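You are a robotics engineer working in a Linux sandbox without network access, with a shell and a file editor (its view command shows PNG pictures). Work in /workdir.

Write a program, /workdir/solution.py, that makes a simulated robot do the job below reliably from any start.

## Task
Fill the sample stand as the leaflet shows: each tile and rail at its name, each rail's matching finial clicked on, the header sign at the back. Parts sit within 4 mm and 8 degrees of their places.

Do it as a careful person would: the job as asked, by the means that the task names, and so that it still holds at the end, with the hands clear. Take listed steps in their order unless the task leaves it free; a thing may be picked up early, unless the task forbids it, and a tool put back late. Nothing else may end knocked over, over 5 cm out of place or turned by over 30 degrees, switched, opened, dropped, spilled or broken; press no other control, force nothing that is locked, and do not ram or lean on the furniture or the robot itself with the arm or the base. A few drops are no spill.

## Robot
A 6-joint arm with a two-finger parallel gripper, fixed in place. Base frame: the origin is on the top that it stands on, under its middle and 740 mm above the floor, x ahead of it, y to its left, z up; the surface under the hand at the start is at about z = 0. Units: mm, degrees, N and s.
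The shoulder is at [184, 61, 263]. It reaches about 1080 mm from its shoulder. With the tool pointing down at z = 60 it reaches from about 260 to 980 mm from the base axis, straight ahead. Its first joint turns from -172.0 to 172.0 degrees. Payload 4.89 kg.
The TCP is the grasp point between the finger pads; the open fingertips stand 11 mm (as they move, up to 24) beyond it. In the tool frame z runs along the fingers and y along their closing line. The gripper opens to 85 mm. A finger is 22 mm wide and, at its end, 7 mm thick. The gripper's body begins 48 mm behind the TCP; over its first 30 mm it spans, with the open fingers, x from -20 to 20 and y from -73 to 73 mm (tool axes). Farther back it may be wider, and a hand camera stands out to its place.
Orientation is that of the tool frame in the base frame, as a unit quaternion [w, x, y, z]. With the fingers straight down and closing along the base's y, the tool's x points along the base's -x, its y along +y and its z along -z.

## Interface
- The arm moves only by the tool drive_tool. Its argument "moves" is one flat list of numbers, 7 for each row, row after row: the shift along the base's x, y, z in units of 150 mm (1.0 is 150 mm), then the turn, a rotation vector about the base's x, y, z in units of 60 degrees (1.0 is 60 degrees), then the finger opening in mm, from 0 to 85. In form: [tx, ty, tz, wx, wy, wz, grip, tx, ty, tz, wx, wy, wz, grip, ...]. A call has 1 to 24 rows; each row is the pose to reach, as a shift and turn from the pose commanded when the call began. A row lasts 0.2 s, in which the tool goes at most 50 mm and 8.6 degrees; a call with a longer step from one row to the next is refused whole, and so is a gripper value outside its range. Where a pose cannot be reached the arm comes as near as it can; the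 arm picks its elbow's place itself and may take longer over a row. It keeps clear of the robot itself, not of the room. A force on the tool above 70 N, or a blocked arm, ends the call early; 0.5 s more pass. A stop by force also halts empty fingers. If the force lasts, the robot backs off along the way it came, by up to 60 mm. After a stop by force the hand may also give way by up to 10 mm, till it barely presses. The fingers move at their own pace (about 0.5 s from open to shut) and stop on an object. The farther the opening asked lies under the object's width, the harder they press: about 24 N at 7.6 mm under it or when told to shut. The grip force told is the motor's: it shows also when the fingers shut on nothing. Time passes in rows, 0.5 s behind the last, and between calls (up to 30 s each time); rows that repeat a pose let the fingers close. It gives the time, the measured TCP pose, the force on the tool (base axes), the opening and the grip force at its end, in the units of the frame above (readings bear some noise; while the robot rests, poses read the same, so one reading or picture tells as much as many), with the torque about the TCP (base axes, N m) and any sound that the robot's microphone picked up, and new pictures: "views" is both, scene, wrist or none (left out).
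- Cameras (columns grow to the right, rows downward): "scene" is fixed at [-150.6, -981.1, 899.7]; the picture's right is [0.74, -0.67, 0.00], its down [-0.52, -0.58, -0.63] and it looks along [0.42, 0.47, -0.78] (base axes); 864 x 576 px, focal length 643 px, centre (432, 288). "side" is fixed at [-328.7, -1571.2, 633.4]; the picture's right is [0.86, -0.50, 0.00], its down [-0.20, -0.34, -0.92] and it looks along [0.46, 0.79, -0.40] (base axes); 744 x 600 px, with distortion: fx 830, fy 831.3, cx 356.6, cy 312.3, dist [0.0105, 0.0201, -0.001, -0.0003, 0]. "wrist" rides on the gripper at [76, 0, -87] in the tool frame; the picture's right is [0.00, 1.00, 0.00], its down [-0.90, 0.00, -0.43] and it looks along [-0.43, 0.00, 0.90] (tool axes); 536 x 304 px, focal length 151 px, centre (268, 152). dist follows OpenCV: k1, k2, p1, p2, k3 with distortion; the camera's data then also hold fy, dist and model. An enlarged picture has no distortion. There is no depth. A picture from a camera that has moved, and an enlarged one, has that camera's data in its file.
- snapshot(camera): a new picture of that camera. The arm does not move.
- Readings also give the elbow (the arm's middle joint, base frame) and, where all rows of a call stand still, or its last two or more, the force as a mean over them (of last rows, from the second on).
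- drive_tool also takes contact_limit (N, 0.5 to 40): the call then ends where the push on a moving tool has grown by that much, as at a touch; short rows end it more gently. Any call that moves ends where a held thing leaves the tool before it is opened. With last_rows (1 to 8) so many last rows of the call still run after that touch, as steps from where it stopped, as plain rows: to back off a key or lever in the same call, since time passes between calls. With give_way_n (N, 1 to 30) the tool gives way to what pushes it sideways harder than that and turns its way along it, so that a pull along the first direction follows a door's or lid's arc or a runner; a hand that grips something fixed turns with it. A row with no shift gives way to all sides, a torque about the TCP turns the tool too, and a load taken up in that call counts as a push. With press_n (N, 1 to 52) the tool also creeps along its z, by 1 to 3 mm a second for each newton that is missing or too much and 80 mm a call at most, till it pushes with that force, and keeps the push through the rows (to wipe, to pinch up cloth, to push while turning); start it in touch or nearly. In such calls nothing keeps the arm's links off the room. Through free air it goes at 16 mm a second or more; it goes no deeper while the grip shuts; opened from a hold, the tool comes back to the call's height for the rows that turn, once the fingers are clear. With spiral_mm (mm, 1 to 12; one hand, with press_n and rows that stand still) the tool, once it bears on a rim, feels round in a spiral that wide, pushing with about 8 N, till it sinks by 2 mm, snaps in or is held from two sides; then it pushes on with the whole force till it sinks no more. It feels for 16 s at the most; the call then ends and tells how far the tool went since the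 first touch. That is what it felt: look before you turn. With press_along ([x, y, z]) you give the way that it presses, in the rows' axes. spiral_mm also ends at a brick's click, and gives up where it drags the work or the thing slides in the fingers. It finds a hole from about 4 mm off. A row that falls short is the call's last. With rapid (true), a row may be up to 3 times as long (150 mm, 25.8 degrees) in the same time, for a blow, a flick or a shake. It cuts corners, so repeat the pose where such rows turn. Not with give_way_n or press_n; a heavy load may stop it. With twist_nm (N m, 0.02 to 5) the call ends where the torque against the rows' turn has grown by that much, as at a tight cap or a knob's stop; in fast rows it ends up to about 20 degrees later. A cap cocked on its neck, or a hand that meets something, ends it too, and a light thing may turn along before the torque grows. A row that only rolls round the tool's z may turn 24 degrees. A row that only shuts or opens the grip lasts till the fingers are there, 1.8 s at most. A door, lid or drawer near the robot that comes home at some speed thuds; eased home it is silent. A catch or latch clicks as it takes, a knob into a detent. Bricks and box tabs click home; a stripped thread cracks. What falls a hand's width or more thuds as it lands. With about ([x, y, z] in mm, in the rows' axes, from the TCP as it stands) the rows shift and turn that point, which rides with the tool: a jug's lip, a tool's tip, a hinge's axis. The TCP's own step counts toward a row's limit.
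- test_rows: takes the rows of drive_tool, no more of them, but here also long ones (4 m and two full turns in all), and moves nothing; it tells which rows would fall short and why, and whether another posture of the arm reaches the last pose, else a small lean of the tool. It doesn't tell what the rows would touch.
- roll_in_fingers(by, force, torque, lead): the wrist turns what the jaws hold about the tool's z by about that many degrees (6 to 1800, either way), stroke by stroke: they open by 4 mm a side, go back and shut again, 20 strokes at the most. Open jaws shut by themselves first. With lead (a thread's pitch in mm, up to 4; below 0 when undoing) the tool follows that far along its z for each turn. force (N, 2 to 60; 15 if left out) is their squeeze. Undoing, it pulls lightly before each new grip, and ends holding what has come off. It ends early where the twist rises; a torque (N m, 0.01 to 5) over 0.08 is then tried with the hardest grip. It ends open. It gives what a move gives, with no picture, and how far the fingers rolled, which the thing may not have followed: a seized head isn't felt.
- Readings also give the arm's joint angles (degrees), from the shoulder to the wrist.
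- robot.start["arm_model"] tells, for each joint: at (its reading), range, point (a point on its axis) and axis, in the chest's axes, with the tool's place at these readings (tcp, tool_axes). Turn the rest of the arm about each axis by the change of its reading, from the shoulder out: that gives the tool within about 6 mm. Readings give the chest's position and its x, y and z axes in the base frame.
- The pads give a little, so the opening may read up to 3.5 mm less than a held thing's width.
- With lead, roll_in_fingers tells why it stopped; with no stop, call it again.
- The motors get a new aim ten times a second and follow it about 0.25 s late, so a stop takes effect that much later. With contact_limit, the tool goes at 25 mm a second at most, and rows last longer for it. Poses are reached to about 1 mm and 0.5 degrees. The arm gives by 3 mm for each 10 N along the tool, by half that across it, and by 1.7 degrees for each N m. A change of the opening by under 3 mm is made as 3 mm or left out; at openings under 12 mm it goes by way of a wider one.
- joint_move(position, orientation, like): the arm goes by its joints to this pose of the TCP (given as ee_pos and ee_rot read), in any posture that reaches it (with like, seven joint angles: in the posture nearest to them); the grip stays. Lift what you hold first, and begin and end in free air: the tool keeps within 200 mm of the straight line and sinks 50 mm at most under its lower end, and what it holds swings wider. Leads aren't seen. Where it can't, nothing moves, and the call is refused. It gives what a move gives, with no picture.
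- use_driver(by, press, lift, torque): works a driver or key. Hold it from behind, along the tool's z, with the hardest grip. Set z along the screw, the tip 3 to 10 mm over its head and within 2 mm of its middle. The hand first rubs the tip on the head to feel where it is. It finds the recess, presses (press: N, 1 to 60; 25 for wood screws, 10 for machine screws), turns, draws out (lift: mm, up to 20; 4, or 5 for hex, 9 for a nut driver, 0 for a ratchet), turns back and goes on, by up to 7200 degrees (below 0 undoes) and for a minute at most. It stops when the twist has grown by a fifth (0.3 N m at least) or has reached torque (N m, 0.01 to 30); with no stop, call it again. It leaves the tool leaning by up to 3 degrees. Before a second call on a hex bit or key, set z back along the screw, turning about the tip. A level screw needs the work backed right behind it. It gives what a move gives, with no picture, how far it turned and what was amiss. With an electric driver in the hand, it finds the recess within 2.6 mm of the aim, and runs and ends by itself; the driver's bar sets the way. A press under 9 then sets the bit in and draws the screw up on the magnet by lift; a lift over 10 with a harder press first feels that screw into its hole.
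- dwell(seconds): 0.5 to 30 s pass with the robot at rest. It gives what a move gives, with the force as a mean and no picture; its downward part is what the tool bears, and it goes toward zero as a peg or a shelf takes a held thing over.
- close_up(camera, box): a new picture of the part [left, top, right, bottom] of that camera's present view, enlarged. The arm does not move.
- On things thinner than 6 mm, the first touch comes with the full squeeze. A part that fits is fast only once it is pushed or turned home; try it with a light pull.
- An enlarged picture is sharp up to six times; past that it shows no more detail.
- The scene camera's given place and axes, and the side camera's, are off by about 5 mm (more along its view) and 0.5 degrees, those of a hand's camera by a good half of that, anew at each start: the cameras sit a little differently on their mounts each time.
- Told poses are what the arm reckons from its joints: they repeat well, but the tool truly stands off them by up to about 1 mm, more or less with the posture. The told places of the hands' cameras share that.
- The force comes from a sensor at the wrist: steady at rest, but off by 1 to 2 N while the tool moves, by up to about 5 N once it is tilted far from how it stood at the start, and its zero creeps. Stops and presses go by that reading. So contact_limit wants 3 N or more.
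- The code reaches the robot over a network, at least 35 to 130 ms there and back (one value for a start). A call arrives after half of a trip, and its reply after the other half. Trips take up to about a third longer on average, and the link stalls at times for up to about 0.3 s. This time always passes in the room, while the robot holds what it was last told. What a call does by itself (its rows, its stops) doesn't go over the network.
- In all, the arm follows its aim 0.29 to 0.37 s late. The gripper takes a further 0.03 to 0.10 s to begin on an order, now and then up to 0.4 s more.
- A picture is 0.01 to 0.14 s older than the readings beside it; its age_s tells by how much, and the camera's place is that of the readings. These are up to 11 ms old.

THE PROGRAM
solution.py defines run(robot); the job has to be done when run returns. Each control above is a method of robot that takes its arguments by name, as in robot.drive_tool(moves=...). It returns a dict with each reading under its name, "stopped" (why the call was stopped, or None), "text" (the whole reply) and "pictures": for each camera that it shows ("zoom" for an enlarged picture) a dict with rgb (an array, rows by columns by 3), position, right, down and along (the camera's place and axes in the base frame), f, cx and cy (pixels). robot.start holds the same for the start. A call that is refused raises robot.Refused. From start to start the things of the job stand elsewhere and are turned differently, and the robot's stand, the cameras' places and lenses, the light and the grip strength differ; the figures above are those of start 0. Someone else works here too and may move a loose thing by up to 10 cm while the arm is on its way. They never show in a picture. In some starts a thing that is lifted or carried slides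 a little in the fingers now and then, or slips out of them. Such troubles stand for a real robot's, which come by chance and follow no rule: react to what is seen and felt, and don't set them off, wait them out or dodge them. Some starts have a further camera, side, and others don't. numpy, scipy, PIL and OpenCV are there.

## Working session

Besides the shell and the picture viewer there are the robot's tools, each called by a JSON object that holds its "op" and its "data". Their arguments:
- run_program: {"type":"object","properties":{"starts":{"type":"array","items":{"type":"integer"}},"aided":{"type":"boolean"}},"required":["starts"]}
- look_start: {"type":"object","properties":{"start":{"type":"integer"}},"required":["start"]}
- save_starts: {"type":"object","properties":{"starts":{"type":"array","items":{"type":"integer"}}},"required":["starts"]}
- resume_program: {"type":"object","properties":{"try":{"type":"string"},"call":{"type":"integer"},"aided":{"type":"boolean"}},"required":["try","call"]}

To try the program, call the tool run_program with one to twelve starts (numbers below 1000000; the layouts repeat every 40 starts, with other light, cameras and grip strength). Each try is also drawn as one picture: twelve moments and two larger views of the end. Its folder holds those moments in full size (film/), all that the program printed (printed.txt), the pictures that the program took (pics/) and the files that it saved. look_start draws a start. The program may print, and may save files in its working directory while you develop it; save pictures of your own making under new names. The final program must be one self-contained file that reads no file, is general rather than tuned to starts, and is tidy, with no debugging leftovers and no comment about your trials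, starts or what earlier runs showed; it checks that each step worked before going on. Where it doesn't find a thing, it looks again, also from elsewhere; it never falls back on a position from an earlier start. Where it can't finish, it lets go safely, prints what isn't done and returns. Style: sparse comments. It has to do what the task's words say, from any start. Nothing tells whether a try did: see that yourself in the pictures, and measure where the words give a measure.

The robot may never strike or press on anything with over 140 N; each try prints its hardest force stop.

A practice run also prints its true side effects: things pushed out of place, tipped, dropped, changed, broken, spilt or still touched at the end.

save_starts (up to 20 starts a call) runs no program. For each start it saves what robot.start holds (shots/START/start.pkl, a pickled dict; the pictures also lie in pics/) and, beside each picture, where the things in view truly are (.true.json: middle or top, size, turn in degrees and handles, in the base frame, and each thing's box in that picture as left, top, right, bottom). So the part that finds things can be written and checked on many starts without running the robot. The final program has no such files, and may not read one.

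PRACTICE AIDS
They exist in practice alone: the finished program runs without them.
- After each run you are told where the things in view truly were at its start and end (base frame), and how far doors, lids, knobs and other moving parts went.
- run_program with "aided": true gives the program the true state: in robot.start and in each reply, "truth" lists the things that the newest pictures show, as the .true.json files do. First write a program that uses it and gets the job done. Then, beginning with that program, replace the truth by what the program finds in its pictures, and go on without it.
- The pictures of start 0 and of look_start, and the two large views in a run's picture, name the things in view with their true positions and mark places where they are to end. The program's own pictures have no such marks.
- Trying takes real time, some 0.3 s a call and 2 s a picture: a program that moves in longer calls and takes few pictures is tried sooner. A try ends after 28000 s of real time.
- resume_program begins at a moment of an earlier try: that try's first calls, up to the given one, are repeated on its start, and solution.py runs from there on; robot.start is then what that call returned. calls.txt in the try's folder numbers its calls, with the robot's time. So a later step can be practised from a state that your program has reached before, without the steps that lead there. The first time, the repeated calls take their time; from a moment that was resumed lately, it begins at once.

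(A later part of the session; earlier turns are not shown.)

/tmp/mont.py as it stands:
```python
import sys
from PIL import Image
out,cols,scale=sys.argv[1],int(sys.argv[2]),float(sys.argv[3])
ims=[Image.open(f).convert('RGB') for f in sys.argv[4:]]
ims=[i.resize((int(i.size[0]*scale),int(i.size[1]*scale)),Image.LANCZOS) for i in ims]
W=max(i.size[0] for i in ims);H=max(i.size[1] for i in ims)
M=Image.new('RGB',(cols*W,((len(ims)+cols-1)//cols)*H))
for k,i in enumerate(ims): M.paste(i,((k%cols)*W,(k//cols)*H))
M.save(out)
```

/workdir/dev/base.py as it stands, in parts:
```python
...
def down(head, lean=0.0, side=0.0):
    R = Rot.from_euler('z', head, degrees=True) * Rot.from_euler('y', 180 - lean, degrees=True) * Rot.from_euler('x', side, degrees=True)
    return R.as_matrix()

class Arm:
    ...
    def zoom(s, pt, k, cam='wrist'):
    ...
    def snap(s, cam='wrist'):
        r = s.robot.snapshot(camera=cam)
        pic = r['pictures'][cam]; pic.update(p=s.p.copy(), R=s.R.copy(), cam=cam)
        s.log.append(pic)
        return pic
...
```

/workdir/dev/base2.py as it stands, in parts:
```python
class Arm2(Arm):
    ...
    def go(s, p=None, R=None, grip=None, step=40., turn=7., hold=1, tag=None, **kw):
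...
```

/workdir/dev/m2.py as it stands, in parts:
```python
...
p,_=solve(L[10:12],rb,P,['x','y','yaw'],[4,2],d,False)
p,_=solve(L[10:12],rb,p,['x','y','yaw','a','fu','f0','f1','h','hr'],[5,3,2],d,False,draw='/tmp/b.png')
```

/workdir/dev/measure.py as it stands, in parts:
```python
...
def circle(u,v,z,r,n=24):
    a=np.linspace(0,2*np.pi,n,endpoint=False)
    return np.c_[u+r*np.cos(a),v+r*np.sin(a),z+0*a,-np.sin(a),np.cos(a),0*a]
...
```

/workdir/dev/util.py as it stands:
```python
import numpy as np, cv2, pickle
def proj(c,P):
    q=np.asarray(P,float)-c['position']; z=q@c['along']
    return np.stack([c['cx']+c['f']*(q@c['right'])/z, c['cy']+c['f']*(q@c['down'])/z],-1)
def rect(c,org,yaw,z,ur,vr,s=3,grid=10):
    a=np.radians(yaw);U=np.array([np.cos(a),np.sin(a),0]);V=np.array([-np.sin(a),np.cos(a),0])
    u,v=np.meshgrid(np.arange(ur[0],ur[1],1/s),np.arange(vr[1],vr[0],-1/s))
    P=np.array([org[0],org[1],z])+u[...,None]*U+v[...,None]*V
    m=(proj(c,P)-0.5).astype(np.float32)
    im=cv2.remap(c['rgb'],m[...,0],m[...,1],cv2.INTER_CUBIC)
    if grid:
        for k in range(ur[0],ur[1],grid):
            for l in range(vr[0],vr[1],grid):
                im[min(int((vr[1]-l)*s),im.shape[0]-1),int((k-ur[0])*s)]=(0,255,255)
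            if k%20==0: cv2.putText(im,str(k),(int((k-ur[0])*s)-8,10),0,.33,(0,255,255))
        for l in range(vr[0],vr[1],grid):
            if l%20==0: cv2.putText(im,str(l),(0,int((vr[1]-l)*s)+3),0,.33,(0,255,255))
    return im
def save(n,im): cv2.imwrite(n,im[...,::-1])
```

```bash
cd /workdir && R=runs/006_start6; grep -E "^(=====|at |shut|lift|up |over|near|in |still|press|open |off |sound|heard)" $R/printed.txt | sed -e 's/the force on the tool changed.*/TOUCH/' -e "s/None {'mean force[^]]*]}//" -e 's/ M \[[^]]*\]//'| cut -c1-230 | head -80; Z=($R/pics/*zoom*.png); python3 /tmp/mont.py /tmp/a.png 5 0.7 $(for i in 0 1 2 3 4 5 6 7 8 9 15 16 17 18 19 25 26 27 28 29 30 31 35 36; do python3 -c "
from PIL import Image
Image.open('${Z[$i]}').resize((536,304)).save('/tmp/z$i.png')"; echo /tmp/z$i.png; done)
```

```text
===== header
at t 10.9 [822.6, -439.2, 84.7] err [-0.4 -0.   0.7] F [-0.5, 0.2, 0.4] o 20.1 0.1 None {}
shut t 12.2 [822.6, -439.4, 84.8] err [-0.4 -0.2  0.8] F [-0.5, -0.4, 0.5] o 4.9 40.2 
lift t 13.6 [822.5, -439.4, 114.7] err [-0.5 -0.2  0.7] F [-0.3, 0.0, -0.9] o 4.9 40.7 None {}
up t 15.3 [822.9, -438.9, 240.0] err [-0.1  0.3  0. ] F [-0.4, 0.0, -1.5] o 4.9 40.4 None {}
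over t 17.8 [573.8, -359.4, 240.6] err [-0.3 -0.3  0.6] F [0.0, -0.4, -1.2] o 4.9 40.7 None {}
near t 19.2 [573.5, -359.2, 169.6] err [-0.6 -0.1  0.6] F [-0.4, -0.4, -0.4] o 4.9 40.2 None {}
in t 21.5 [574.2, -359.8, 151.8] err [ 0.1 -0.7 18.8] F [0.1, 0.0, 0.3] o 4.9 40.7 stopped in row 7: TOUCH
still t 22.8 [574.2, -359.8, 151.8] err [0. 0. 0.] F [0.2, -0.1, 0.2] o 4.9 40.5 
open t 24.7 [573.5, -359.0, 151.8] err [-0.7  0.8  0. ] F [0.4, -0.1, -0.1] o 20.1 0.0 
off t 26.1 [573.9, -359.3, 212.3] err [-0.3  0.5  0.5] F [-0.1, 0.1, 0.1] o 20.1 0.0 None {}
===== yellow
at t 34.0 [865.0, -321.2, 84.6] err [-0.3  0.8 -0.4] F [-0.4, -0.2, 0.0] o 20.1 0.0 None {}
shut t 35.3 [865.0, -321.6, 84.7] err [-0.3  0.4 -0.3] F [-0.3, -2.1, 0.2] o 8.0 42.1 
lift t 36.7 [864.8, -321.2, 114.7] err [-0.5  0.8 -0.3] F [-0.2, -0.2, -1.3] o 8.0 43.0 None {}
up t 38.4 [865.0, -321.2, 239.9] err [-0.3  0.8 -0.1] F [-0.2, 0.0, -1.1] o 8.0 43.2 None {}
over t 41.5 [503.9, -302.3, 239.9] err [-0.2  0.8 -0.1] F [0.0, -0.1, -0.9] o 8.0 43.1 None {}
near t 43.0 [503.9, -302.1, 129.6] err [-0.2  1.  -0.4] F [-0.3, -0.2, -0.8] o 8.0 42.9 None {}
in t 45.5 [504.0, -303.2, 107.7] err [-0.1 -0.1 13.7] F [0.1, -0.8, 1.0] o 8.0 42.9 stopped in row 8: TOUCH
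still t 46.9 [503.8, -302.9, 107.7] err [-0.2  0.3  0. ] F [1.2, -2.5, -0.2] o 8.0 43.3 
open t 48.4 [503.7, -302.7, 107.5] err [-0.3  0.5 -0.2] F [-0.1, 0.1, 0.1] o 20.1 0.0 
off t 49.7 [503.8, -302.6, 167.8] err [-0.2  0.6  0.1] F [0.1, 0.0, -0.4] o 20.1 0.1 None {}
===== cream
at t 57.6 [766.5, -266.0, 84.7] err [ 0.   0.7 -0.3] F [-0.1, 0.2, 0.3] o 20.1 0.0 None {}
shut t 59.0 [766.5, -266.4, 84.8] err [ 0.   0.3 -0.2] F [-0.2, -2.1, 0.1] o 8.0 42.6 
lift t 60.4 [765.7, -265.7, 114.9] err [-0.8  1.  -0.1] F [-0.2, 0.2, -1.3] o 8.0 43.1 None {}
up t 62.1 [765.9, -265.8, 239.6] err [-0.6  0.9 -0.4] F [0.1, 0.2, -1.0] o 8.0 42.6 None {}
over t 64.6 [503.9, -246.8, 240.1] err [-0.2  1.3  0.1] F [0.0, -0.2, -1.3] o 8.0 42.2 None {}
near t 66.3 [504.2, -247.2, 106.1] err [0.1 0.9 0.1] F [0.1, -0.5, -1.0] o 8.0 42.8 None {}
in t 68.8 [504.1, -247.9, 83.9] err [ 0.   0.2 13.9] F [0.0, -0.2, 1.2] o 8.0 42.7 stopped in row 8: TOUCH
still t 70.2 [504.1, -248.0, 83.9] err [ 0.  -0.1  0. ] F [1.7, -2.6, -0.4] o 8.0 43.2 
open t 71.6 [503.4, -247.2, 83.9] err [-0.7  0.7  0. ] F [-0.4, 0.3, 0.0] o 20.1 0.0 
off t 73.0 [503.8, -247.4, 143.3] err [-0.3  0.5 -0.6] F [0.1, -0.1, -0.2] o 20.1 0.0 None {}
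===== nickel rail
at t 81.1 [284.0, -367.8, 88.1] err [-0.1  0.9  0.1] F [0.0, -0.1, 0.3] o 36.1 0.0 None {}
shut t 82.4 [284.0, -368.0, 87.9] err [-0.1  0.7 -0.1] F [0.2, -1.4, 0.2] o 20.1 42.5 
lift t 83.8 [284.1, -368.1, 118.1] err [0.  0.6 0.1] F [0.1, -0.4, -0.8] o 20.1 42.6 None {}
up t 85.5 [284.0, -367.4, 239.5] err [-0.1  1.3 -0.5] F [-0.1, 0.2, -1.0] o 20.1 42.9 None {}
over t 87.4 [404.0, -352.0, 239.7] err [-0.1  1.1 -0.3] F [-0.4, 0.1, -1.3] o 20.1 42.3 None {}
near t 89.2 [403.7, -352.2, 116.7] err [-0.4  0.9 -0.3] F [-0.1, -0.6, -0.5] o 20.1 42.9 None {}
in t 92.2 [404.0, -353.1, 86.9] err [-0.1  0.  10.9] F [-0.4, -0.2, 1.3] o 20.1 43.0 stopped in row 10: TOUCH
still t 93.5 [403.7, -353.0, 87.0] err [-0.3  0.1  0.1] F [-0.2, -4.2, -0.5] o 20.1 42.5 
open t 95.0 [403.9, -352.8, 86.7] err [-0.1  0.3 -0.2] F [0.0, -0.5, -0.5] o 36.5 0.1 
off t 96.4 [403.7, -352.3, 146.6] err [-0.3  0.8 -0.3] F [0.2, 0.1, -0.5] o 36.9 0.1 None {}
===== brass rail
at t 104.1 [229.1, -367.9, 87.9] err [ 0.   0.8 -0.1] F [-0.1, -0.3, 0.2] o 36.5 0.0 None {}
shut t 105.4 [229.1, -367.9, 87.7] err [ 0.   0.8 -0.3] F [0.1, 0.0, 0.3] o 20.1 42.6 
lift t 106.8 [229.1, -368.1, 118.4] err [0.  0.6 0.4] F [0.2, -0.2, -1.0] o 20.1 42.4 None {}
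up t 108.5 [229.2, -367.7, 239.7] err [ 0.1  1.  -0.3] F [-0.1, -0.3, -1.0] o 20.1 43.1 None {}
over t 110.8 [404.4, -244.2, 239.9] err [ 0.3  0.9 -0.1] F [-0.4, 0.1, -0.6] o 20.1 42.9 None {}
near t 112.6 [404.6, -244.5, 117.2] err [0.5 0.6 0.2] F [-0.3, -0.2, -0.7] o 20.1 42.7 None {}
in t 115.5 [403.7, -245.3, 86.7] err [-0.4 -0.2 10.7] F [-0.1, -0.6, 0.9] o 20.1 43.3 stopped in row 10: TOUCH
still t 116.9 [403.8, -245.3, 86.7] err [0.1 0.  0. ] F [-0.3, -0.3, -0.1] o 20.1 42.6 
open t 118.4 [403.4, -244.2, 86.8] err [-0.3  1.1  0.1] F [-0.3, 0.3, 0.0] o 36.9 0.2 
off t 119.7 [403.9, -245.1, 146.8] err [0.2 0.2 0.1] F [0.1, -0.1, -0.5] o 36.9 0.0 None {}
===== nickel finial
at t 127.7 [296.1, -177.6, 32.4] err [ 0.   0.4 -0.1] F [-0.2, -0.1, 0.3] o 44.8 0.0 None {}
shut t 129.0 [296.1, -177.6, 32.6] err [0.  0.4 0.1] F [-1.9, 2.6, 13.2] o 27.0 42.2 
lift t 130.3 [296.0, -177.0, 62.5] err [-0.1  1.   0. ] F [-0.1, 0.3, -0.8] o 27.0 43.1 None {}
up t 132.3 [296.4, -176.8, 239.7] err [ 0.3  1.2 -0.3] F [-0.1, -0.2, -0.9] o 27.0 42.8 None {}
over t 134.6 [404.2, -352.4, 239.5] err [ 0.1  0.7 -0.5] F [-0.2, 0.0, -0.8] o 27.0 42.6 None {}
near t 136.1 [404.1, -352.4, 142.1] err [ 0.   0.7 -0.4] F [0.2, 0.0, -0.4] o 27.0 43.3 None {}
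in t 138.5 [404.2, -352.5, 123.8] err [0.1 0.6 7.3] F [-0.1, -0.1, 1.0] o 27.0 43.3 stopped in row 7: TOUCH
still t 139.8 [404.2, -352.5, 123.8] err [0. 0. 0.] F [0.1, -0.3, 1.1] o 27.0 42.6 
press t 157.2 [404.4, -355.1, 123.7] err [ 0.2 -2.6 -0.1] F [-0.2, 1.5, 7.4] o 27.0 43.1 None {'mean force': [-0.16, -0.28, 7.36], 'the tool went since the first touch': [0.0, -2.2, 0.0]}
still t 158.5 [404.4, -355.2, 123.7] err [ 0.  -0.1  0. ] F [0.0, 1.4, 7.4] o 27.0 42.5 
open t 160.4 [404.4, -355.1, 123.9] err [0.  0.  0.2] F [-0.3, 0.0, 0.1] o 44.5 0.0 
off t 161.8 [404.1, -354.5, 181.0] err [-0.3  0.6 -2.7] F [-0.1, -0.3, -0.1] o 44.5 0.1 None {}
===== brass finial
at t 169.9 [173.9, -272.9, 38.6] err [-0.2  0.8 -2.9] F [-0.1, -0.1, -0.1] o 44.5 0.1 None {}
shut t 171.5 [173.9, -272.9, 38.6] err [-0.2  0.8 -2.9] F [0.1, -0.1, 0.2] o 0.0 35.2 
lift t 172.8 [174.1, -272.8, 68.7] err [ 0.   0.9 -2.8] F [-0.1, 0.1, -0.4] o 0.0 34.6 None {}
up t 174.8 [174.1, -273.1, 237.3] err [ 0.   0.6 -2.7] F [-0.3, -0.3, -0.5] o 0.0 34.5 None {}
over t 177.1 [404.1, -243.6, 237.5] err [ 0.   1.5 -2.5] F [-0.3, -0.2, -0.3] o 0.0 34.5 None {}
near t 178.6 [403.9, -243.8, 139.5] err [-0.2  1.3 -3. ] F [-0.4, 0.1, 0.0] o 0.0 34.8 None {}
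in t 180.9 [404.4, -244.4, 123.8] err [0.3 0.7 7.3] F [0.1, 0.3, 0.3] o 0.0 34.3 stopped in row 7: TOUCH
still t 182.2 [404.5, -244.4, 123.8] err [0.1 0.  0. ] F [-0.3, 0.3, -0.2] o 0.0 34.5 
press t 199.6 [404.6, -241.9, 124.3] err [0.2 2.5 0.5] F [-0.3, -0.9, 7.6] o 0.0 34.1 None {'mean force': [-0.32, -0.86, 7.65], 'the tool went since the first touch': [-0.2, 3.2, 0.3]}
still t 200.9 [404.6, -241.9, 124.3] err [0. 0. 0.] F [-0.1, -1.3, 7.4] o 0.0 34.2 
open t 203.0 [404.6, -241.8, 124.0] err [ 0.   0.1 -0.3] F [0.1, 0.2, -0.1] o 44.5 0.1 
```

View /tmp/a.png

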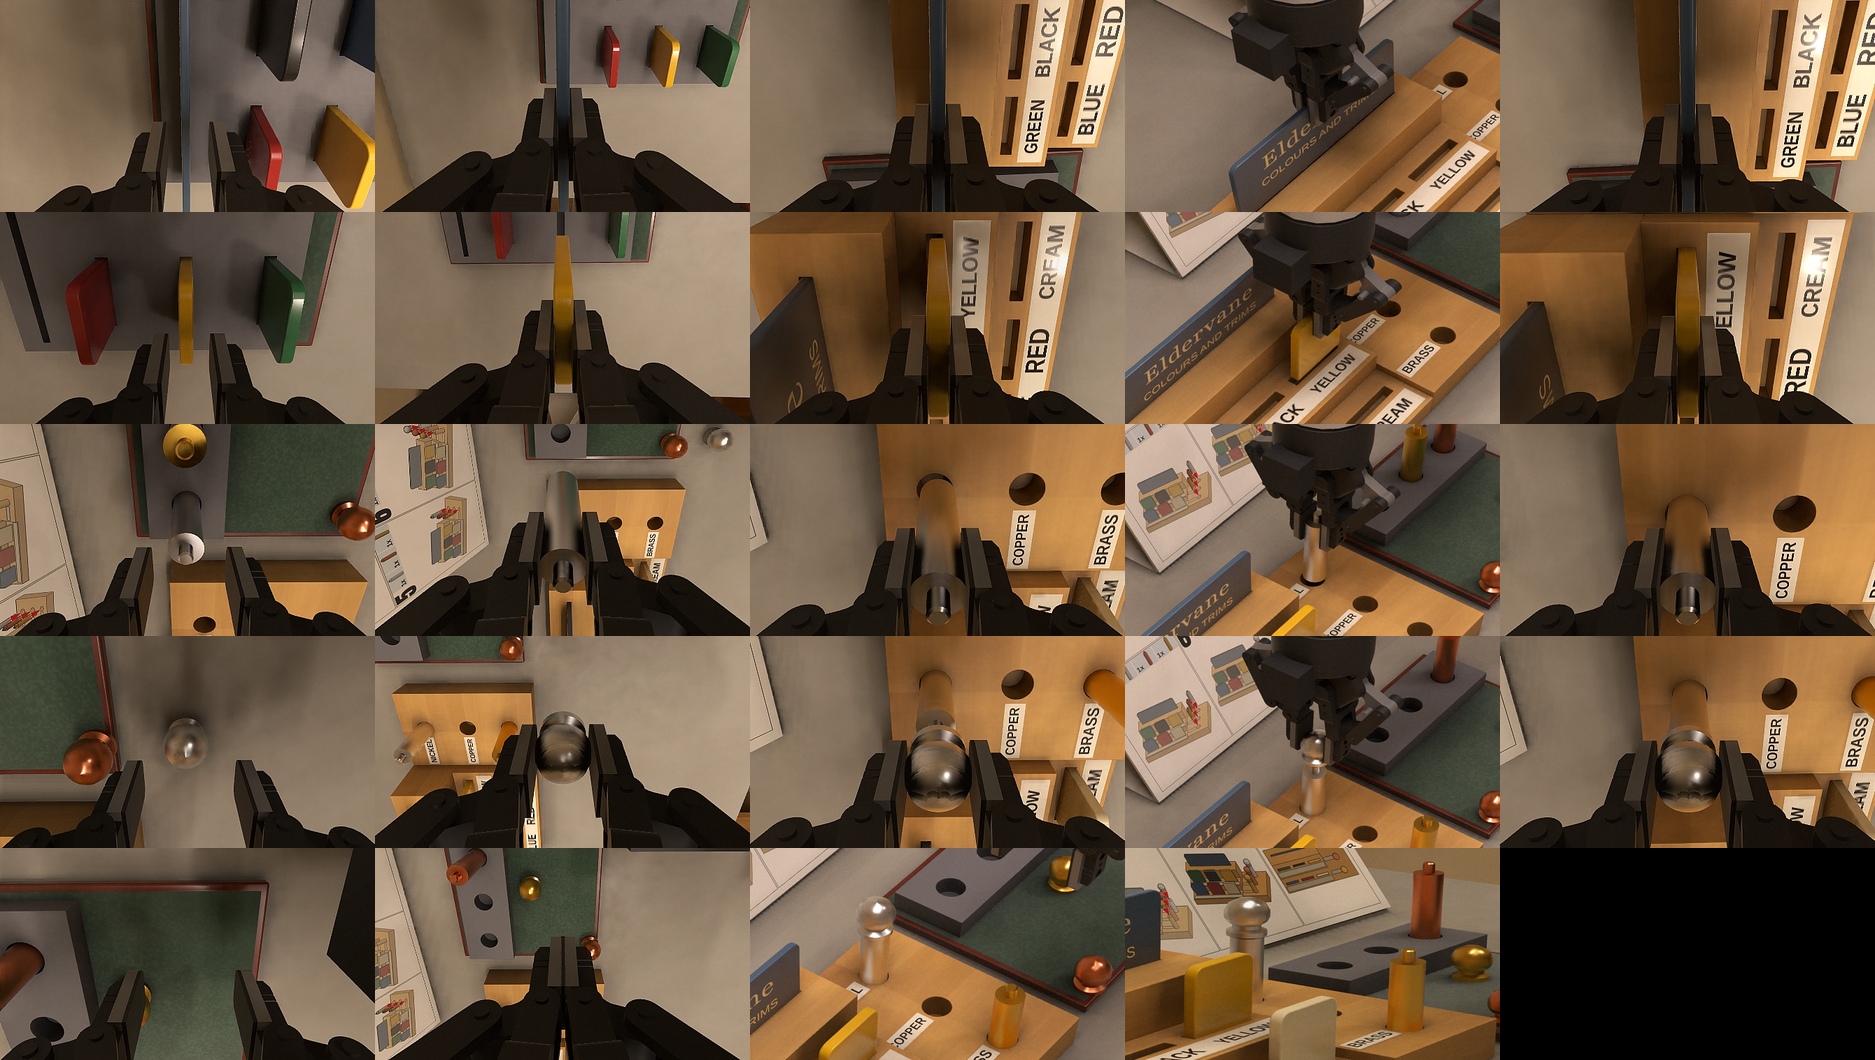

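```bash
cd /workdir && grep -n "" runs/006_start6/calls.txt | sed -n 105,114p; cat > dev/e4.py <<'E'
def run(robot):
    a = Arm2(robot); a.grip=0
    for i in range(10):
        a.go(a.cp-[0,0,1.2],hold=2,tag='push')
    a.go(a.cp+[0,0,11],hold=2,tag='back')
    for i in range(4):
        a.go(a.cp+[0,0,1.0],hold=2,tag='pull')
    a.go(a.cp-[0,0,3.5],hold=2,tag='back')
    a.go(grip=44); a.go(a.cp+[0,0,130]); a.zoom([405,-354,100],6,'side'); a.zoom([405,-354,100],6,'scene')
    a.go([330,-250,260],down(-40))
    for x,y in [(167,-166),(190,-174),(175,-186),(44,-281),(-18,-320),(105,-274),(60,-310),(140,-140),(120,-200),(0,-250),(200,-100),(230,0)]:
        az=np.degrees(np.arctan2(y,x)); out=[]
        for lean in (0,-15,-30,-45):
            for head in (0,):
                R=down(az+head,lean); w=Rot.from_matrix(R@a.cR.T).as_rotvec(degrees=True)/60
                p=np.array([x,y,32.]); q=p-R[:,2]*100
                r=robot.test_rows(moves=[*((q-a.cp)/150),*w,44,*((p-a.cp)/150),*w,44])
                out.append((lean,r['text'][:130]))
        print(x,y,round(np.hypot(x,y)))
        for o in out:
            print('    ',o)
            if 'short' not in o[1]: break
E
cat dev/base.py dev/base2.py dev/e4.py > solution.py
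```

```text
105:105 139.8 s drive_tool
106:106 157.2 s drive_tool
107:107 158.5 s drive_tool
108:108 158.7 s close_up
109:109 160.4 s drive_tool
110:110 161.8 s drive_tool
111:111 163.1 s drive_tool
112:112 165.5 s drive_tool
113:113 167.2 s drive_tool
114:114 167.4 s close_up
```

{"op": "resume_program", "data": {"try": "006_start6", "call": 105, "aided": true}}

```text
start 6: the program crashed; ended at 165 s after 18 calls; force stops 0; side effects: none; picture: runs/007_start6/film.png
truly, at the start (base frame, mm): sample stand middle [520.0, -300.0, 45.0], turned -180.0 degrees; blue enamel tile middle [770.0, -328.0, 47.0], turned -177.0 degrees; red enamel tile middle [869.0, -383.0, 47.0], turned -177.0 degrees; cream enamel tile middle [767.0, -268.0, 47.0], turned -177.0 degrees; green enamel tile middle [863.0, -264.0, 47.0], turned -177.0 degrees; black enamel tile middle [773.0, -388.0, 47.0], turned -177.0 degrees; yellow enamel tile middle [866.0, -323.0, 47.0], turned -177.0 degrees; header sign middle [823.0, -441.0, 49.0], turned -177.0 degrees; brass rail sample middle [230.0, -370.0, 56.0], turned -180.0 degrees; copper rail sample middle [175.0, -370.0, 56.0], turned -180.0 degrees; nickel rail sample middle [285.0, -370.0, 56.0], turned -180.0 degrees; brass finial middle [175.0, -275.0, 25.0], turned 0.0 degrees; copper finial middle [302.0, -236.0, 25.0], turned 0.0 degrees; nickel finial middle [297.0, -179.0, 16.0], turned 121.0 degrees; stand leaflet middle [250.0, -575.0, 133.0], turned 180.0 degrees; rail board middle [230.0, -320.0, 15.0], turned -180.0 degrees
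truly, at the end (base frame, mm): sample stand middle [520.0, -300.0, 45.0], turned 180.0 degrees; blue enamel tile middle [770.0, -328.0, 47.0], turned -177.0 degrees; red enamel tile middle [868.0, -383.0, 47.0], turned -177.0 degrees; cream enamel tile middle [505.0, -249.0, 46.0], turned 180.0 degrees; green enamel tile middle [863.0, -263.0, 47.0], turned -177.0 degrees; black enamel tile middle [773.0, -387.0, 47.0], turned -177.0 degrees; yellow enamel tile middle [505.0, -304.0, 70.0], turned 180.0 degrees; header sign middle [575.0, -360.0, 112.0], turned 180.0 degrees; brass rail sample middle [405.0, -246.0, 55.0], turned -180.0 degrees; copper rail sample middle [175.0, -370.0, 56.0], turned -180.0 degrees; nickel rail sample middle [405.0, -354.0, 55.0], turned 180.0 degrees; brass finial middle [175.0, -275.0, 25.0], turned 0.0 degrees; copper finial middle [302.0, -236.0, 25.0], turned 1.0 degrees; nickel finial middle [405.0, -354.0, 106.0], turned 122.0 degrees; rail board middle [230.0, -320.0, 15.0], turned -180.0 degrees; stand leaflet middle [250.0, -575.0, 133.0], turned 180.0 degrees
6 [405.0, -353.3, 123.4] err [ 0.9 -0.8  5.8] F [-0.4, 0.2, 15.7] M [0.0, 0.07, -0.01] o 27.0 42.7 None {'mean force': [-0.18, 0.28, 12.92]}
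push t 147.9 [405.0, -353.4, 122.4] err [ 0.9 -0.9  6. ] F [-1.0, 0.8, 16.2] M [0.08, 0.08, 0.0] o 27.0 42.8 None {'mean force': [-0.97, 0.89, 15.98], 'heard': 'snap'}
push t 149.3 [405.0, -353.6, 122.4] err [ 0.9 -1.1  7.2] F [-0.9, 1.5, 18.6] M [0.11, 0.07, 0.0] o 27.0 42.8 None {'mean force': [-0.9, 1.54, 18.43]}
push t 150.6 [405.1, -353.9, 122.3] err [ 1.  -1.4  8.3] F [-0.9, 1.7, 21.0] M [0.18, 0.06, 0.0] o 27.0 42.2 None {'mean force': [-0.95, 1.98, 21.02]}
push t 152.0 [404.9, -353.7, 122.3] err [ 0.8 -1.2  9.5] F [-0.3, 1.4, 23.0] M [0.14, 0.03, 0.0] o 27.0 42.6 None {'mean force': [-0.39, 1.72, 23.18]}
push t 153.3 [405.1, -353.7, 122.3] err [ 1.  -1.2 10.7] F [-0.8, 1.4, 25.5] M [0.07, 0.04, 0.01] o 27.0 42.6 None {'mean force': [-1.06, 1.31, 25.44]}
back t 154.7 [404.4, -352.7, 122.4] err [ 0.3 -0.2 -0.2] F [0.8, -2.5, -0.1] M [-0.15, -0.18, 0.0] o 27.0 42.5 None {'mean force': [1.14, -2.06, 0.71]}
pull t 156.0 [404.5, -353.0, 122.8] err [ 0.4 -0.5 -0.8] F [0.8, -1.5, -2.0] M [-0.1, -0.05, 0.0] o 27.0 42.2 None {'mean force': [0.71, -1.64, -2.12]}
pull t 157.4 [404.0, -352.8, 124.5] err [-0.1 -0.3 -0.1] F [1.1, -2.4, -2.7] M [-0.18, -0.16, -0.01] o 27.0 43.1 None {'mean force': [1.25, -2.19, -2.39]}
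pull t 158.7 [404.6, -352.9, 125.2] err [ 0.5 -0.4 -0.4] F [-0.2, -1.6, -2.5] M [-0.14, -0.06, 0.0] o 27.0 43.3 None {'mean force': [-0.25, -1.99, -2.41]}
pull t 160.1 [404.4, -353.0, 126.2] err [ 0.3 -0.5 -0.4] F [0.2, -1.1, -2.2] M [-0.15, -0.07, 0.0] o 27.0 42.7 None {'mean force': [0.42, -1.66, -2.33]}
back t 161.4 [404.3, -352.9, 123.0] err [ 0.2 -0.4 -0.1] F [0.1, -0.3, -1.5] M [-0.12, -0.01, 0.0] o 27.0 42.9 None {'mean force': [0.06, -0.59, -1.14]}
Traceback (most recent call last):
  File "solution.py", line 82, in run
    a.go(grip=44); a.go(a.cp+[0,0,130]); a.zoom([405,-354,100],6,'side'); a.zoom([405,-354,100],6,'scene')
                                         ~~~~~~^^^^^^^^^^^^^^^^^^^^^^^^^
  File "solution.py", line 34, in zoom
    c = s.robot.start['pictures'][cam]; q = np.asarray(pt, float) - c['position']; z = q @ c['along']
        ~~~~~~~~~~~~~~~~~~~~~~~~~^^^^^
KeyError: 'side'
```

```bash
cd /workdir && cat > dev/e4.py <<'E'
import re
def run(robot):
    a = Arm2(robot)
    a.go([330,-250,260],down(-40))
    out=[]
    for az in (-100,-90,-75,-60,-45,-30,0,30,45,60,90):
        line=f'{az:5d}: '
        for lean in (0,-15,-30,-45):
            R=down(az,lean); w=Rot.from_matrix(R@a.cR.T).as_rotvec(degrees=True)/60
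            e=np.array([np.cos(np.radians(az)),np.sin(np.radians(az)),0])
            mid=(az-40)/2; m=np.array([np.cos(np.radians(mid)),np.sin(np.radians(mid)),0])*450+[0,0,260]
            rows=[[*((m-a.cp)/150),*(w/2),44],[*((e*420+[0,0,200]-a.cp)/150),*w,44]]
            rs=list(range(380,160,-10))
            rows+=[[*((e*r+[0,0,32]-a.cp)/150),*w,44] for r in rs]
            t=robot.test_rows(moves=[float(v) for q in rows for v in q])['text']
            k=re.search(r'row (\d+)',t)
            line+=f" {lean}:{rs[int(k.group(1))-3] if k else 'ok'}"
            if az in(-45,): print(t[:200])
        print(line)
    a.go([330,-150,420],down(150-180)); a.go(R=down(-120)); a.go([300,-100,420],down(-180,0)); a.snap()
    print(a.r['joint angles'])
    pickle.dump(a.log, open('log.pkl','wb'))
E
cat dev/base.py dev/base2.py dev/e4.py > solution.py
```

```text
(no output)
```

{"op": "run_program", "data": {"starts": [34], "aided": true}}

```text
start 34: the program ran to its end; ended at 14 s after 49 calls; force stops 0; side effects: none; picture: runs/008_start34/film.png
truly, at the start (base frame, mm): sample stand middle [521.0, -212.0, 45.0], turned -180.0 degrees; blue enamel tile middle [777.0, -205.0, 47.0], turned 180.0 degrees; red enamel tile middle [873.0, -265.0, 47.0], turned 180.0 degrees; cream enamel tile middle [777.0, -145.0, 47.0], turned 180.0 degrees; green enamel tile middle [873.0, -145.0, 47.0], turned 180.0 degrees; black enamel tile middle [777.0, -265.0, 47.0], turned 180.0 degrees; yellow enamel tile middle [873.0, -205.0, 47.0], turned 180.0 degrees; header sign middle [825.0, -320.0, 49.0], turned 180.0 degrees; brass rail sample middle [217.0, -264.0, 56.0], turned 177.0 degrees; copper rail sample middle [162.0, -261.0, 56.0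], turned 177.0 degrees; nickel rail sample middle [272.0, -267.0, 56.0], turned 177.0 degrees; brass finial middle [167.0, -166.0, 25.0], turned -3.0 degrees; copper finial middle [365.0, 5.0, 16.0], turned 134.0 degrees; nickel finial middle [209.0, -165.0, 25.0], turned 172.0 degrees; tile board middle [825.0, -220.0, 14.0], turned 180.0 degrees
truly, at the end (base frame, mm): sample stand middle [521.0, -212.0, 45.0], turned -180.0 degrees; blue enamel tile middle [777.0, -205.0, 47.0], turned 180.0 degrees; red enamel tile middle [873.0, -265.0, 47.0], turned 180.0 degrees; cream enamel tile middle [777.0, -145.0, 47.0], turned 180.0 degrees; green enamel tile middle [873.0, -145.0, 47.0], turned 180.0 degrees; black enamel tile middle [777.0, -265.0, 47.0], turned 180.0 degrees; yellow enamel tile middle [873.0, -205.0, 47.0], turned 180.0 degrees; header sign middle [825.0, -320.0, 49.0], turned 180.0 degrees; brass rail sample middle [217.0, -264.0, 56.0], turned 177.0 degrees; copper rail sample middle [162.0, -261.0, 56.0], turned 177.0 degrees; nickel rail sample middle [272.0, -267.0, 56.0], turned 177.0 degrees; brass finial middle [167.0, -166.0, 25.0], turned -3.0 degrees; copper finial middle [365.0, 5.0, 16.0], turned 134.0 degrees; nickel finial middle [209.0, -165.0, 25.0], turned 172.0 degrees; rail board middle [219.0, -214.0, 15.0], turned 177.0 degrees
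 -100:  0:170 -15:170 -30:170 -45:170
  -90:  0:170 -15:380 -30:380 -45:320
  -75:  0:360 -15:300 -30:240 -45:220
  -60:  0:300 -15:260 -30:240 -45:230
would fall short: row 10, 11, 12, 13, 14, 15, 16, 17, 18, 19, 20, 21, 22, 23, 24 (row 10: the arm would meet the robot's body; short by 12.0 mm and 0.0 degrees; no clear posture reaches the last pose 
would fall short: row 15, 16, 17, 18, 19, 20, 21, 22, 23, 24 (row 15: the arm would meet the robot's body; short by 4.0 mm and 0.0 degrees; no clear posture reaches the last pose from here)
would fall short: row 16, 17, 18, 19, 20, 21, 22, 23, 24 (row 16: the arm would meet the robot's body; short by 4.0 mm and 0.0 degrees; no clear posture reaches the last pose from here)
would fall short: row 18, 19, 20, 21, 22, 23, 24 (row 18: the arm would meet the robot's body; short by 13.0 mm and 0.0 degrees; no clear posture reaches the last pose from here)
  -45:  0:310 -15:260 -30:250 -45:230
  -30:  0:330 -15:260 -30:200 -45:190
    0:  0:330 -15:270 -30:210 -45:ok
   30:  0:330 -15:260 -30:200 -45:170
   45:  0:310 -15:250 -30:180 -45:ok
   60:  0:300 -15:230 -30:170 -45:ok
   90:  0:270 -15:200 -30:ok -45:ok
[-53.5, -38.4, 0.0, 118.9, 80.6, 90.2, 126.5]
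```

```bash
cd /workdir && R=runs/008_start34; cut -c1-330 $R/printed.txt | head -5; python3 - <<'E'
import sys; sys.path.insert(0,'dev')
from util import *
L=pickle.load(open('runs/008_start34/log.pkl','rb'))
s=pickle.load(open('shots/34/start.pkl','rb'))['pictures']
s2=pickle.load(open('shots/24/start.pkl','rb'))['pictures']
s3=pickle.load(open('shots/10/start.pkl','rb'))['pictures']
s4=pickle.load(open('shots/35/start.pkl','rb'))['pictures']
ims=[rect(c,(0,0),0,z,(-300,300),(-300,300),1,20) for z in (75,) for c in (L[0],s['scene'],s2['scene'],s3['scene'],s4['scene'],s['side'])]
save('/tmp/a.png',np.vstack([np.hstack(ims[:3]),np.hstack(ims[3:])]))
E
```

```text
 -100:  0:170 -15:170 -30:170 -45:170
  -90:  0:170 -15:380 -30:380 -45:320
  -75:  0:360 -15:300 -30:240 -45:220
  -60:  0:300 -15:260 -30:240 -45:230
would fall short: row 10, 11, 12, 13, 14, 15, 16, 17, 18, 19, 20, 21, 22, 23, 24 (row 10: the arm would meet the robot's body; short by 12.0 mm and 0.0 degrees; no clear posture reaches the last pose 
```

View /tmp/a.png

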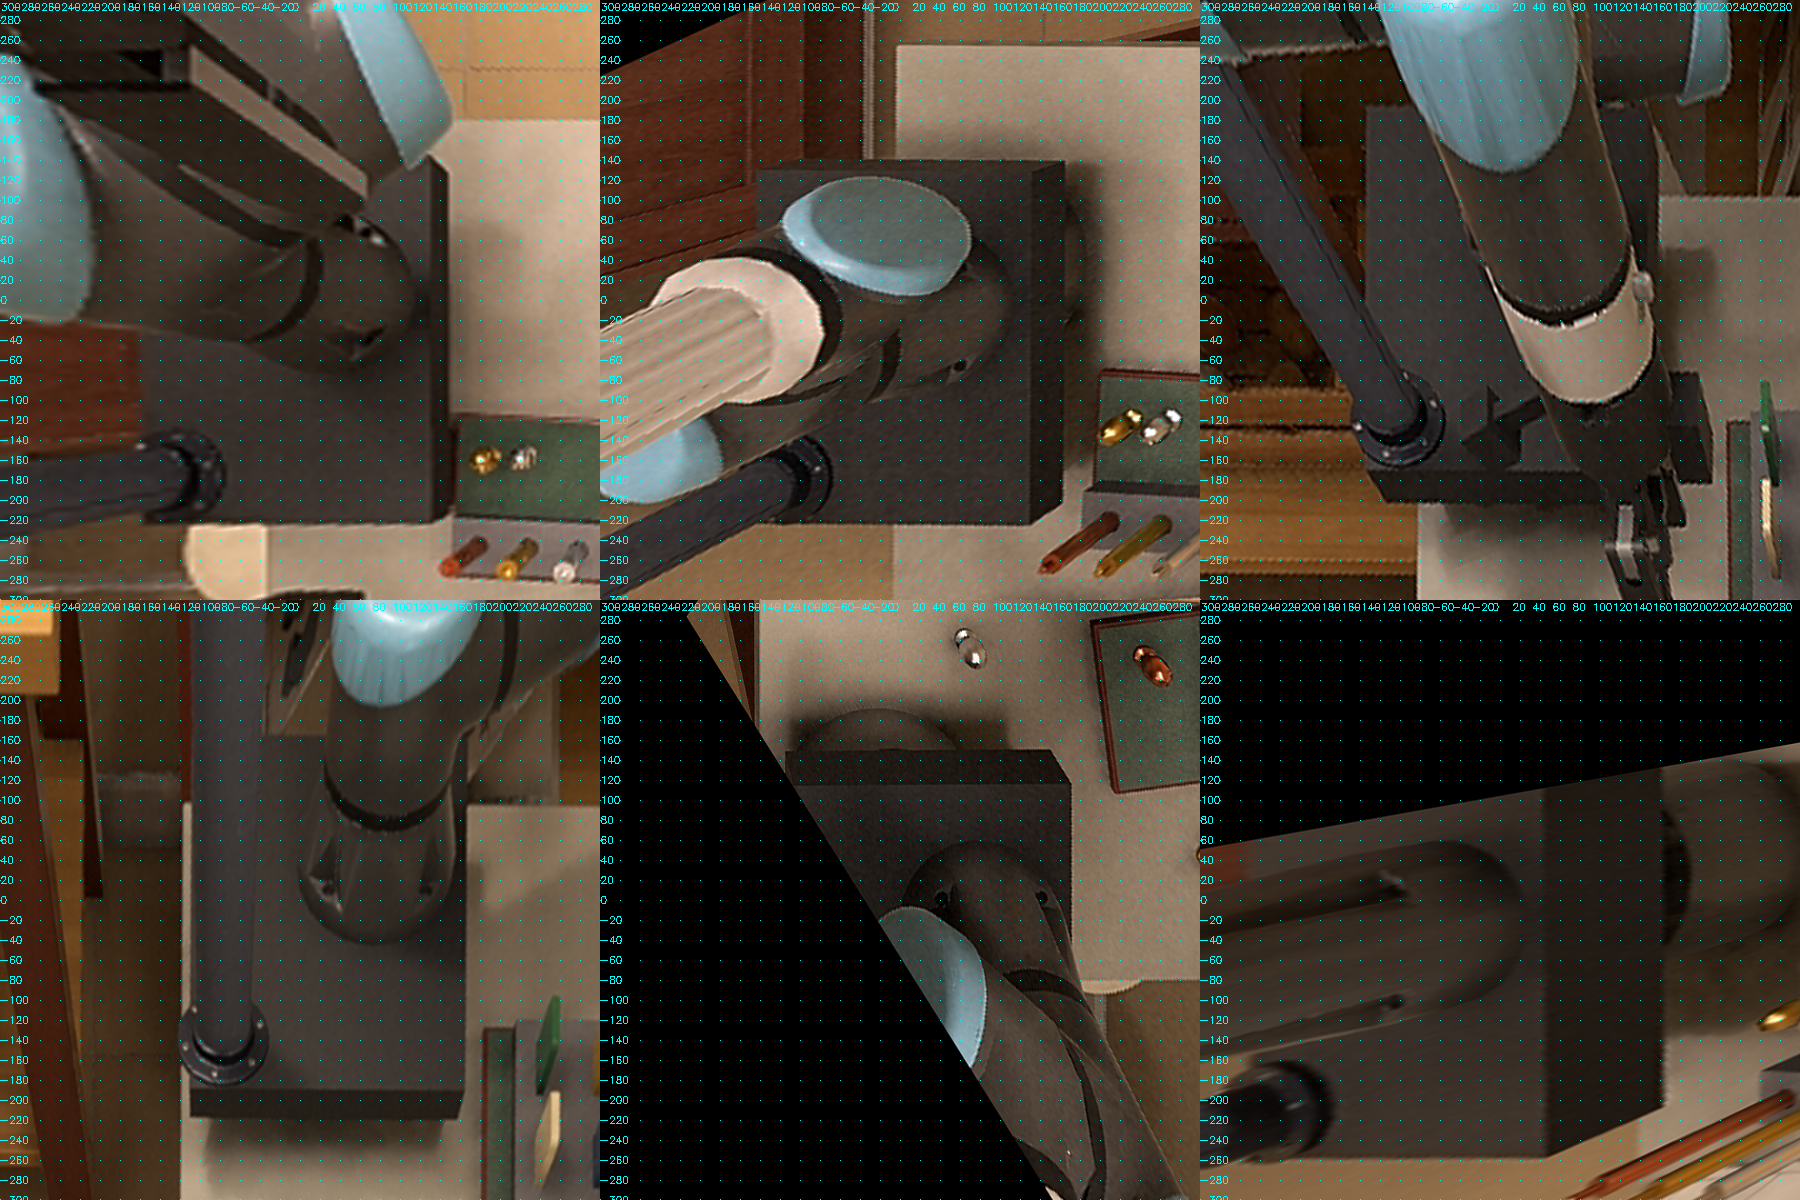

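```bash
cd /workdir && python3 - <<'E'
import sys; sys.path.insert(0,'dev')
from util import *
import glob
from scipy.spatial.transform import Rotation as Rot
M=[]
for i in range(40):
    s=pickle.load(open(f'shots/{i}/start.pkl','rb')); c=s['pictures']['wrist']
    R=Rot.from_quat(s['ee_rot'],scalar_first=True).as_matrix()
    M.append(np.r_[R.T@(c['position']-s['ee_pos']),R.T@c['along'],R.T@c['right'],c['f'],*c['rgb'].shape[:2],s['pictures']['scene']['f'],'dist' in s['pictures']['scene'],'dist' in c])
M=np.array(M); np.set_printoptions(suppress=True,precision=4,linewidth=200); print(M.mean(0),M.std(0),sep='\n')
L=pickle.load(open('runs/005_start6/log.pkl','rb'))
def side(c,ax,off=0):
    u,v=np.meshgrid(np.arange(-120,120,.5),np.arange(-190,40,.5))
    Q=np.zeros(u.shape+(3,));Q[...,ax]=u;Q[...,2]=v;Q[...,1-ax]=off
    m=(proj(c,Q@c['R'].T+c['p'])-.5).astype(np.float32); im=cv2.remap(c['rgb'],m[...,0],m[...,1],cv2.INTER_CUBIC)
    im=(255*(im/255.)**.55).astype(np.uint8)
    for k in range(-120,120,20):
        for l in range(-180,40,20): cv2.circle(im,((k+120)*2,(l+190)*2),1,(0,255,255),-1)
        cv2.putText(im,str(k),((k+120)*2-8,10),0,.3,(0,255,255))
    for l in range(-180,40,20): cv2.putText(im,str(l),(0,(l+190)*2),0,.3,(0,255,255))
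    return im
print([c['cam'] for c in L],L[2]['position'])
save('/tmp/a.png',np.hstack([side(L[2],1),side(L[11],1),side(L[-1],0),side(L[-2],0)]))
L=pickle.load(open('runs/006_start6/log.pkl','rb'))
save('/tmp/b.png',np.vstack([np.hstack([cv2.resize(L[i]['rgb'],(960,544),interpolation=cv2.INTER_CUBIC) for i in r]) for r in((5,6),(16,26))]))
E
python3 /tmp/mont.py /tmp/a.png 1 1 /tmp/b.png /tmp/a.png; python3 -c "
from PIL import Image
Image.open('/tmp/a.png').crop((0,0,1920,1088+460)).save('/tmp/a.png')"
```

```text
[ 76.3221  -0.0046 -87.3138  -0.4303   0.       0.9027  -0.0002   1.      -0.0001 151.3    304.     536.     709.64     0.       0.    ]
[ 0.8393  0.7563  0.1487  0.0009  0.001   0.0004  0.0012  0.      0.0008  0.      0.      0.     73.292   0.      0.    ]
['wrist', 'scene', 'side', 'wrist', 'scene', 'side', 'wrist', 'scene', 'side', 'wrist', 'scene', 'side', 'wrist', 'scene', 'side', 'scene', 'side'] [1549.4  434.3  531.4]
```

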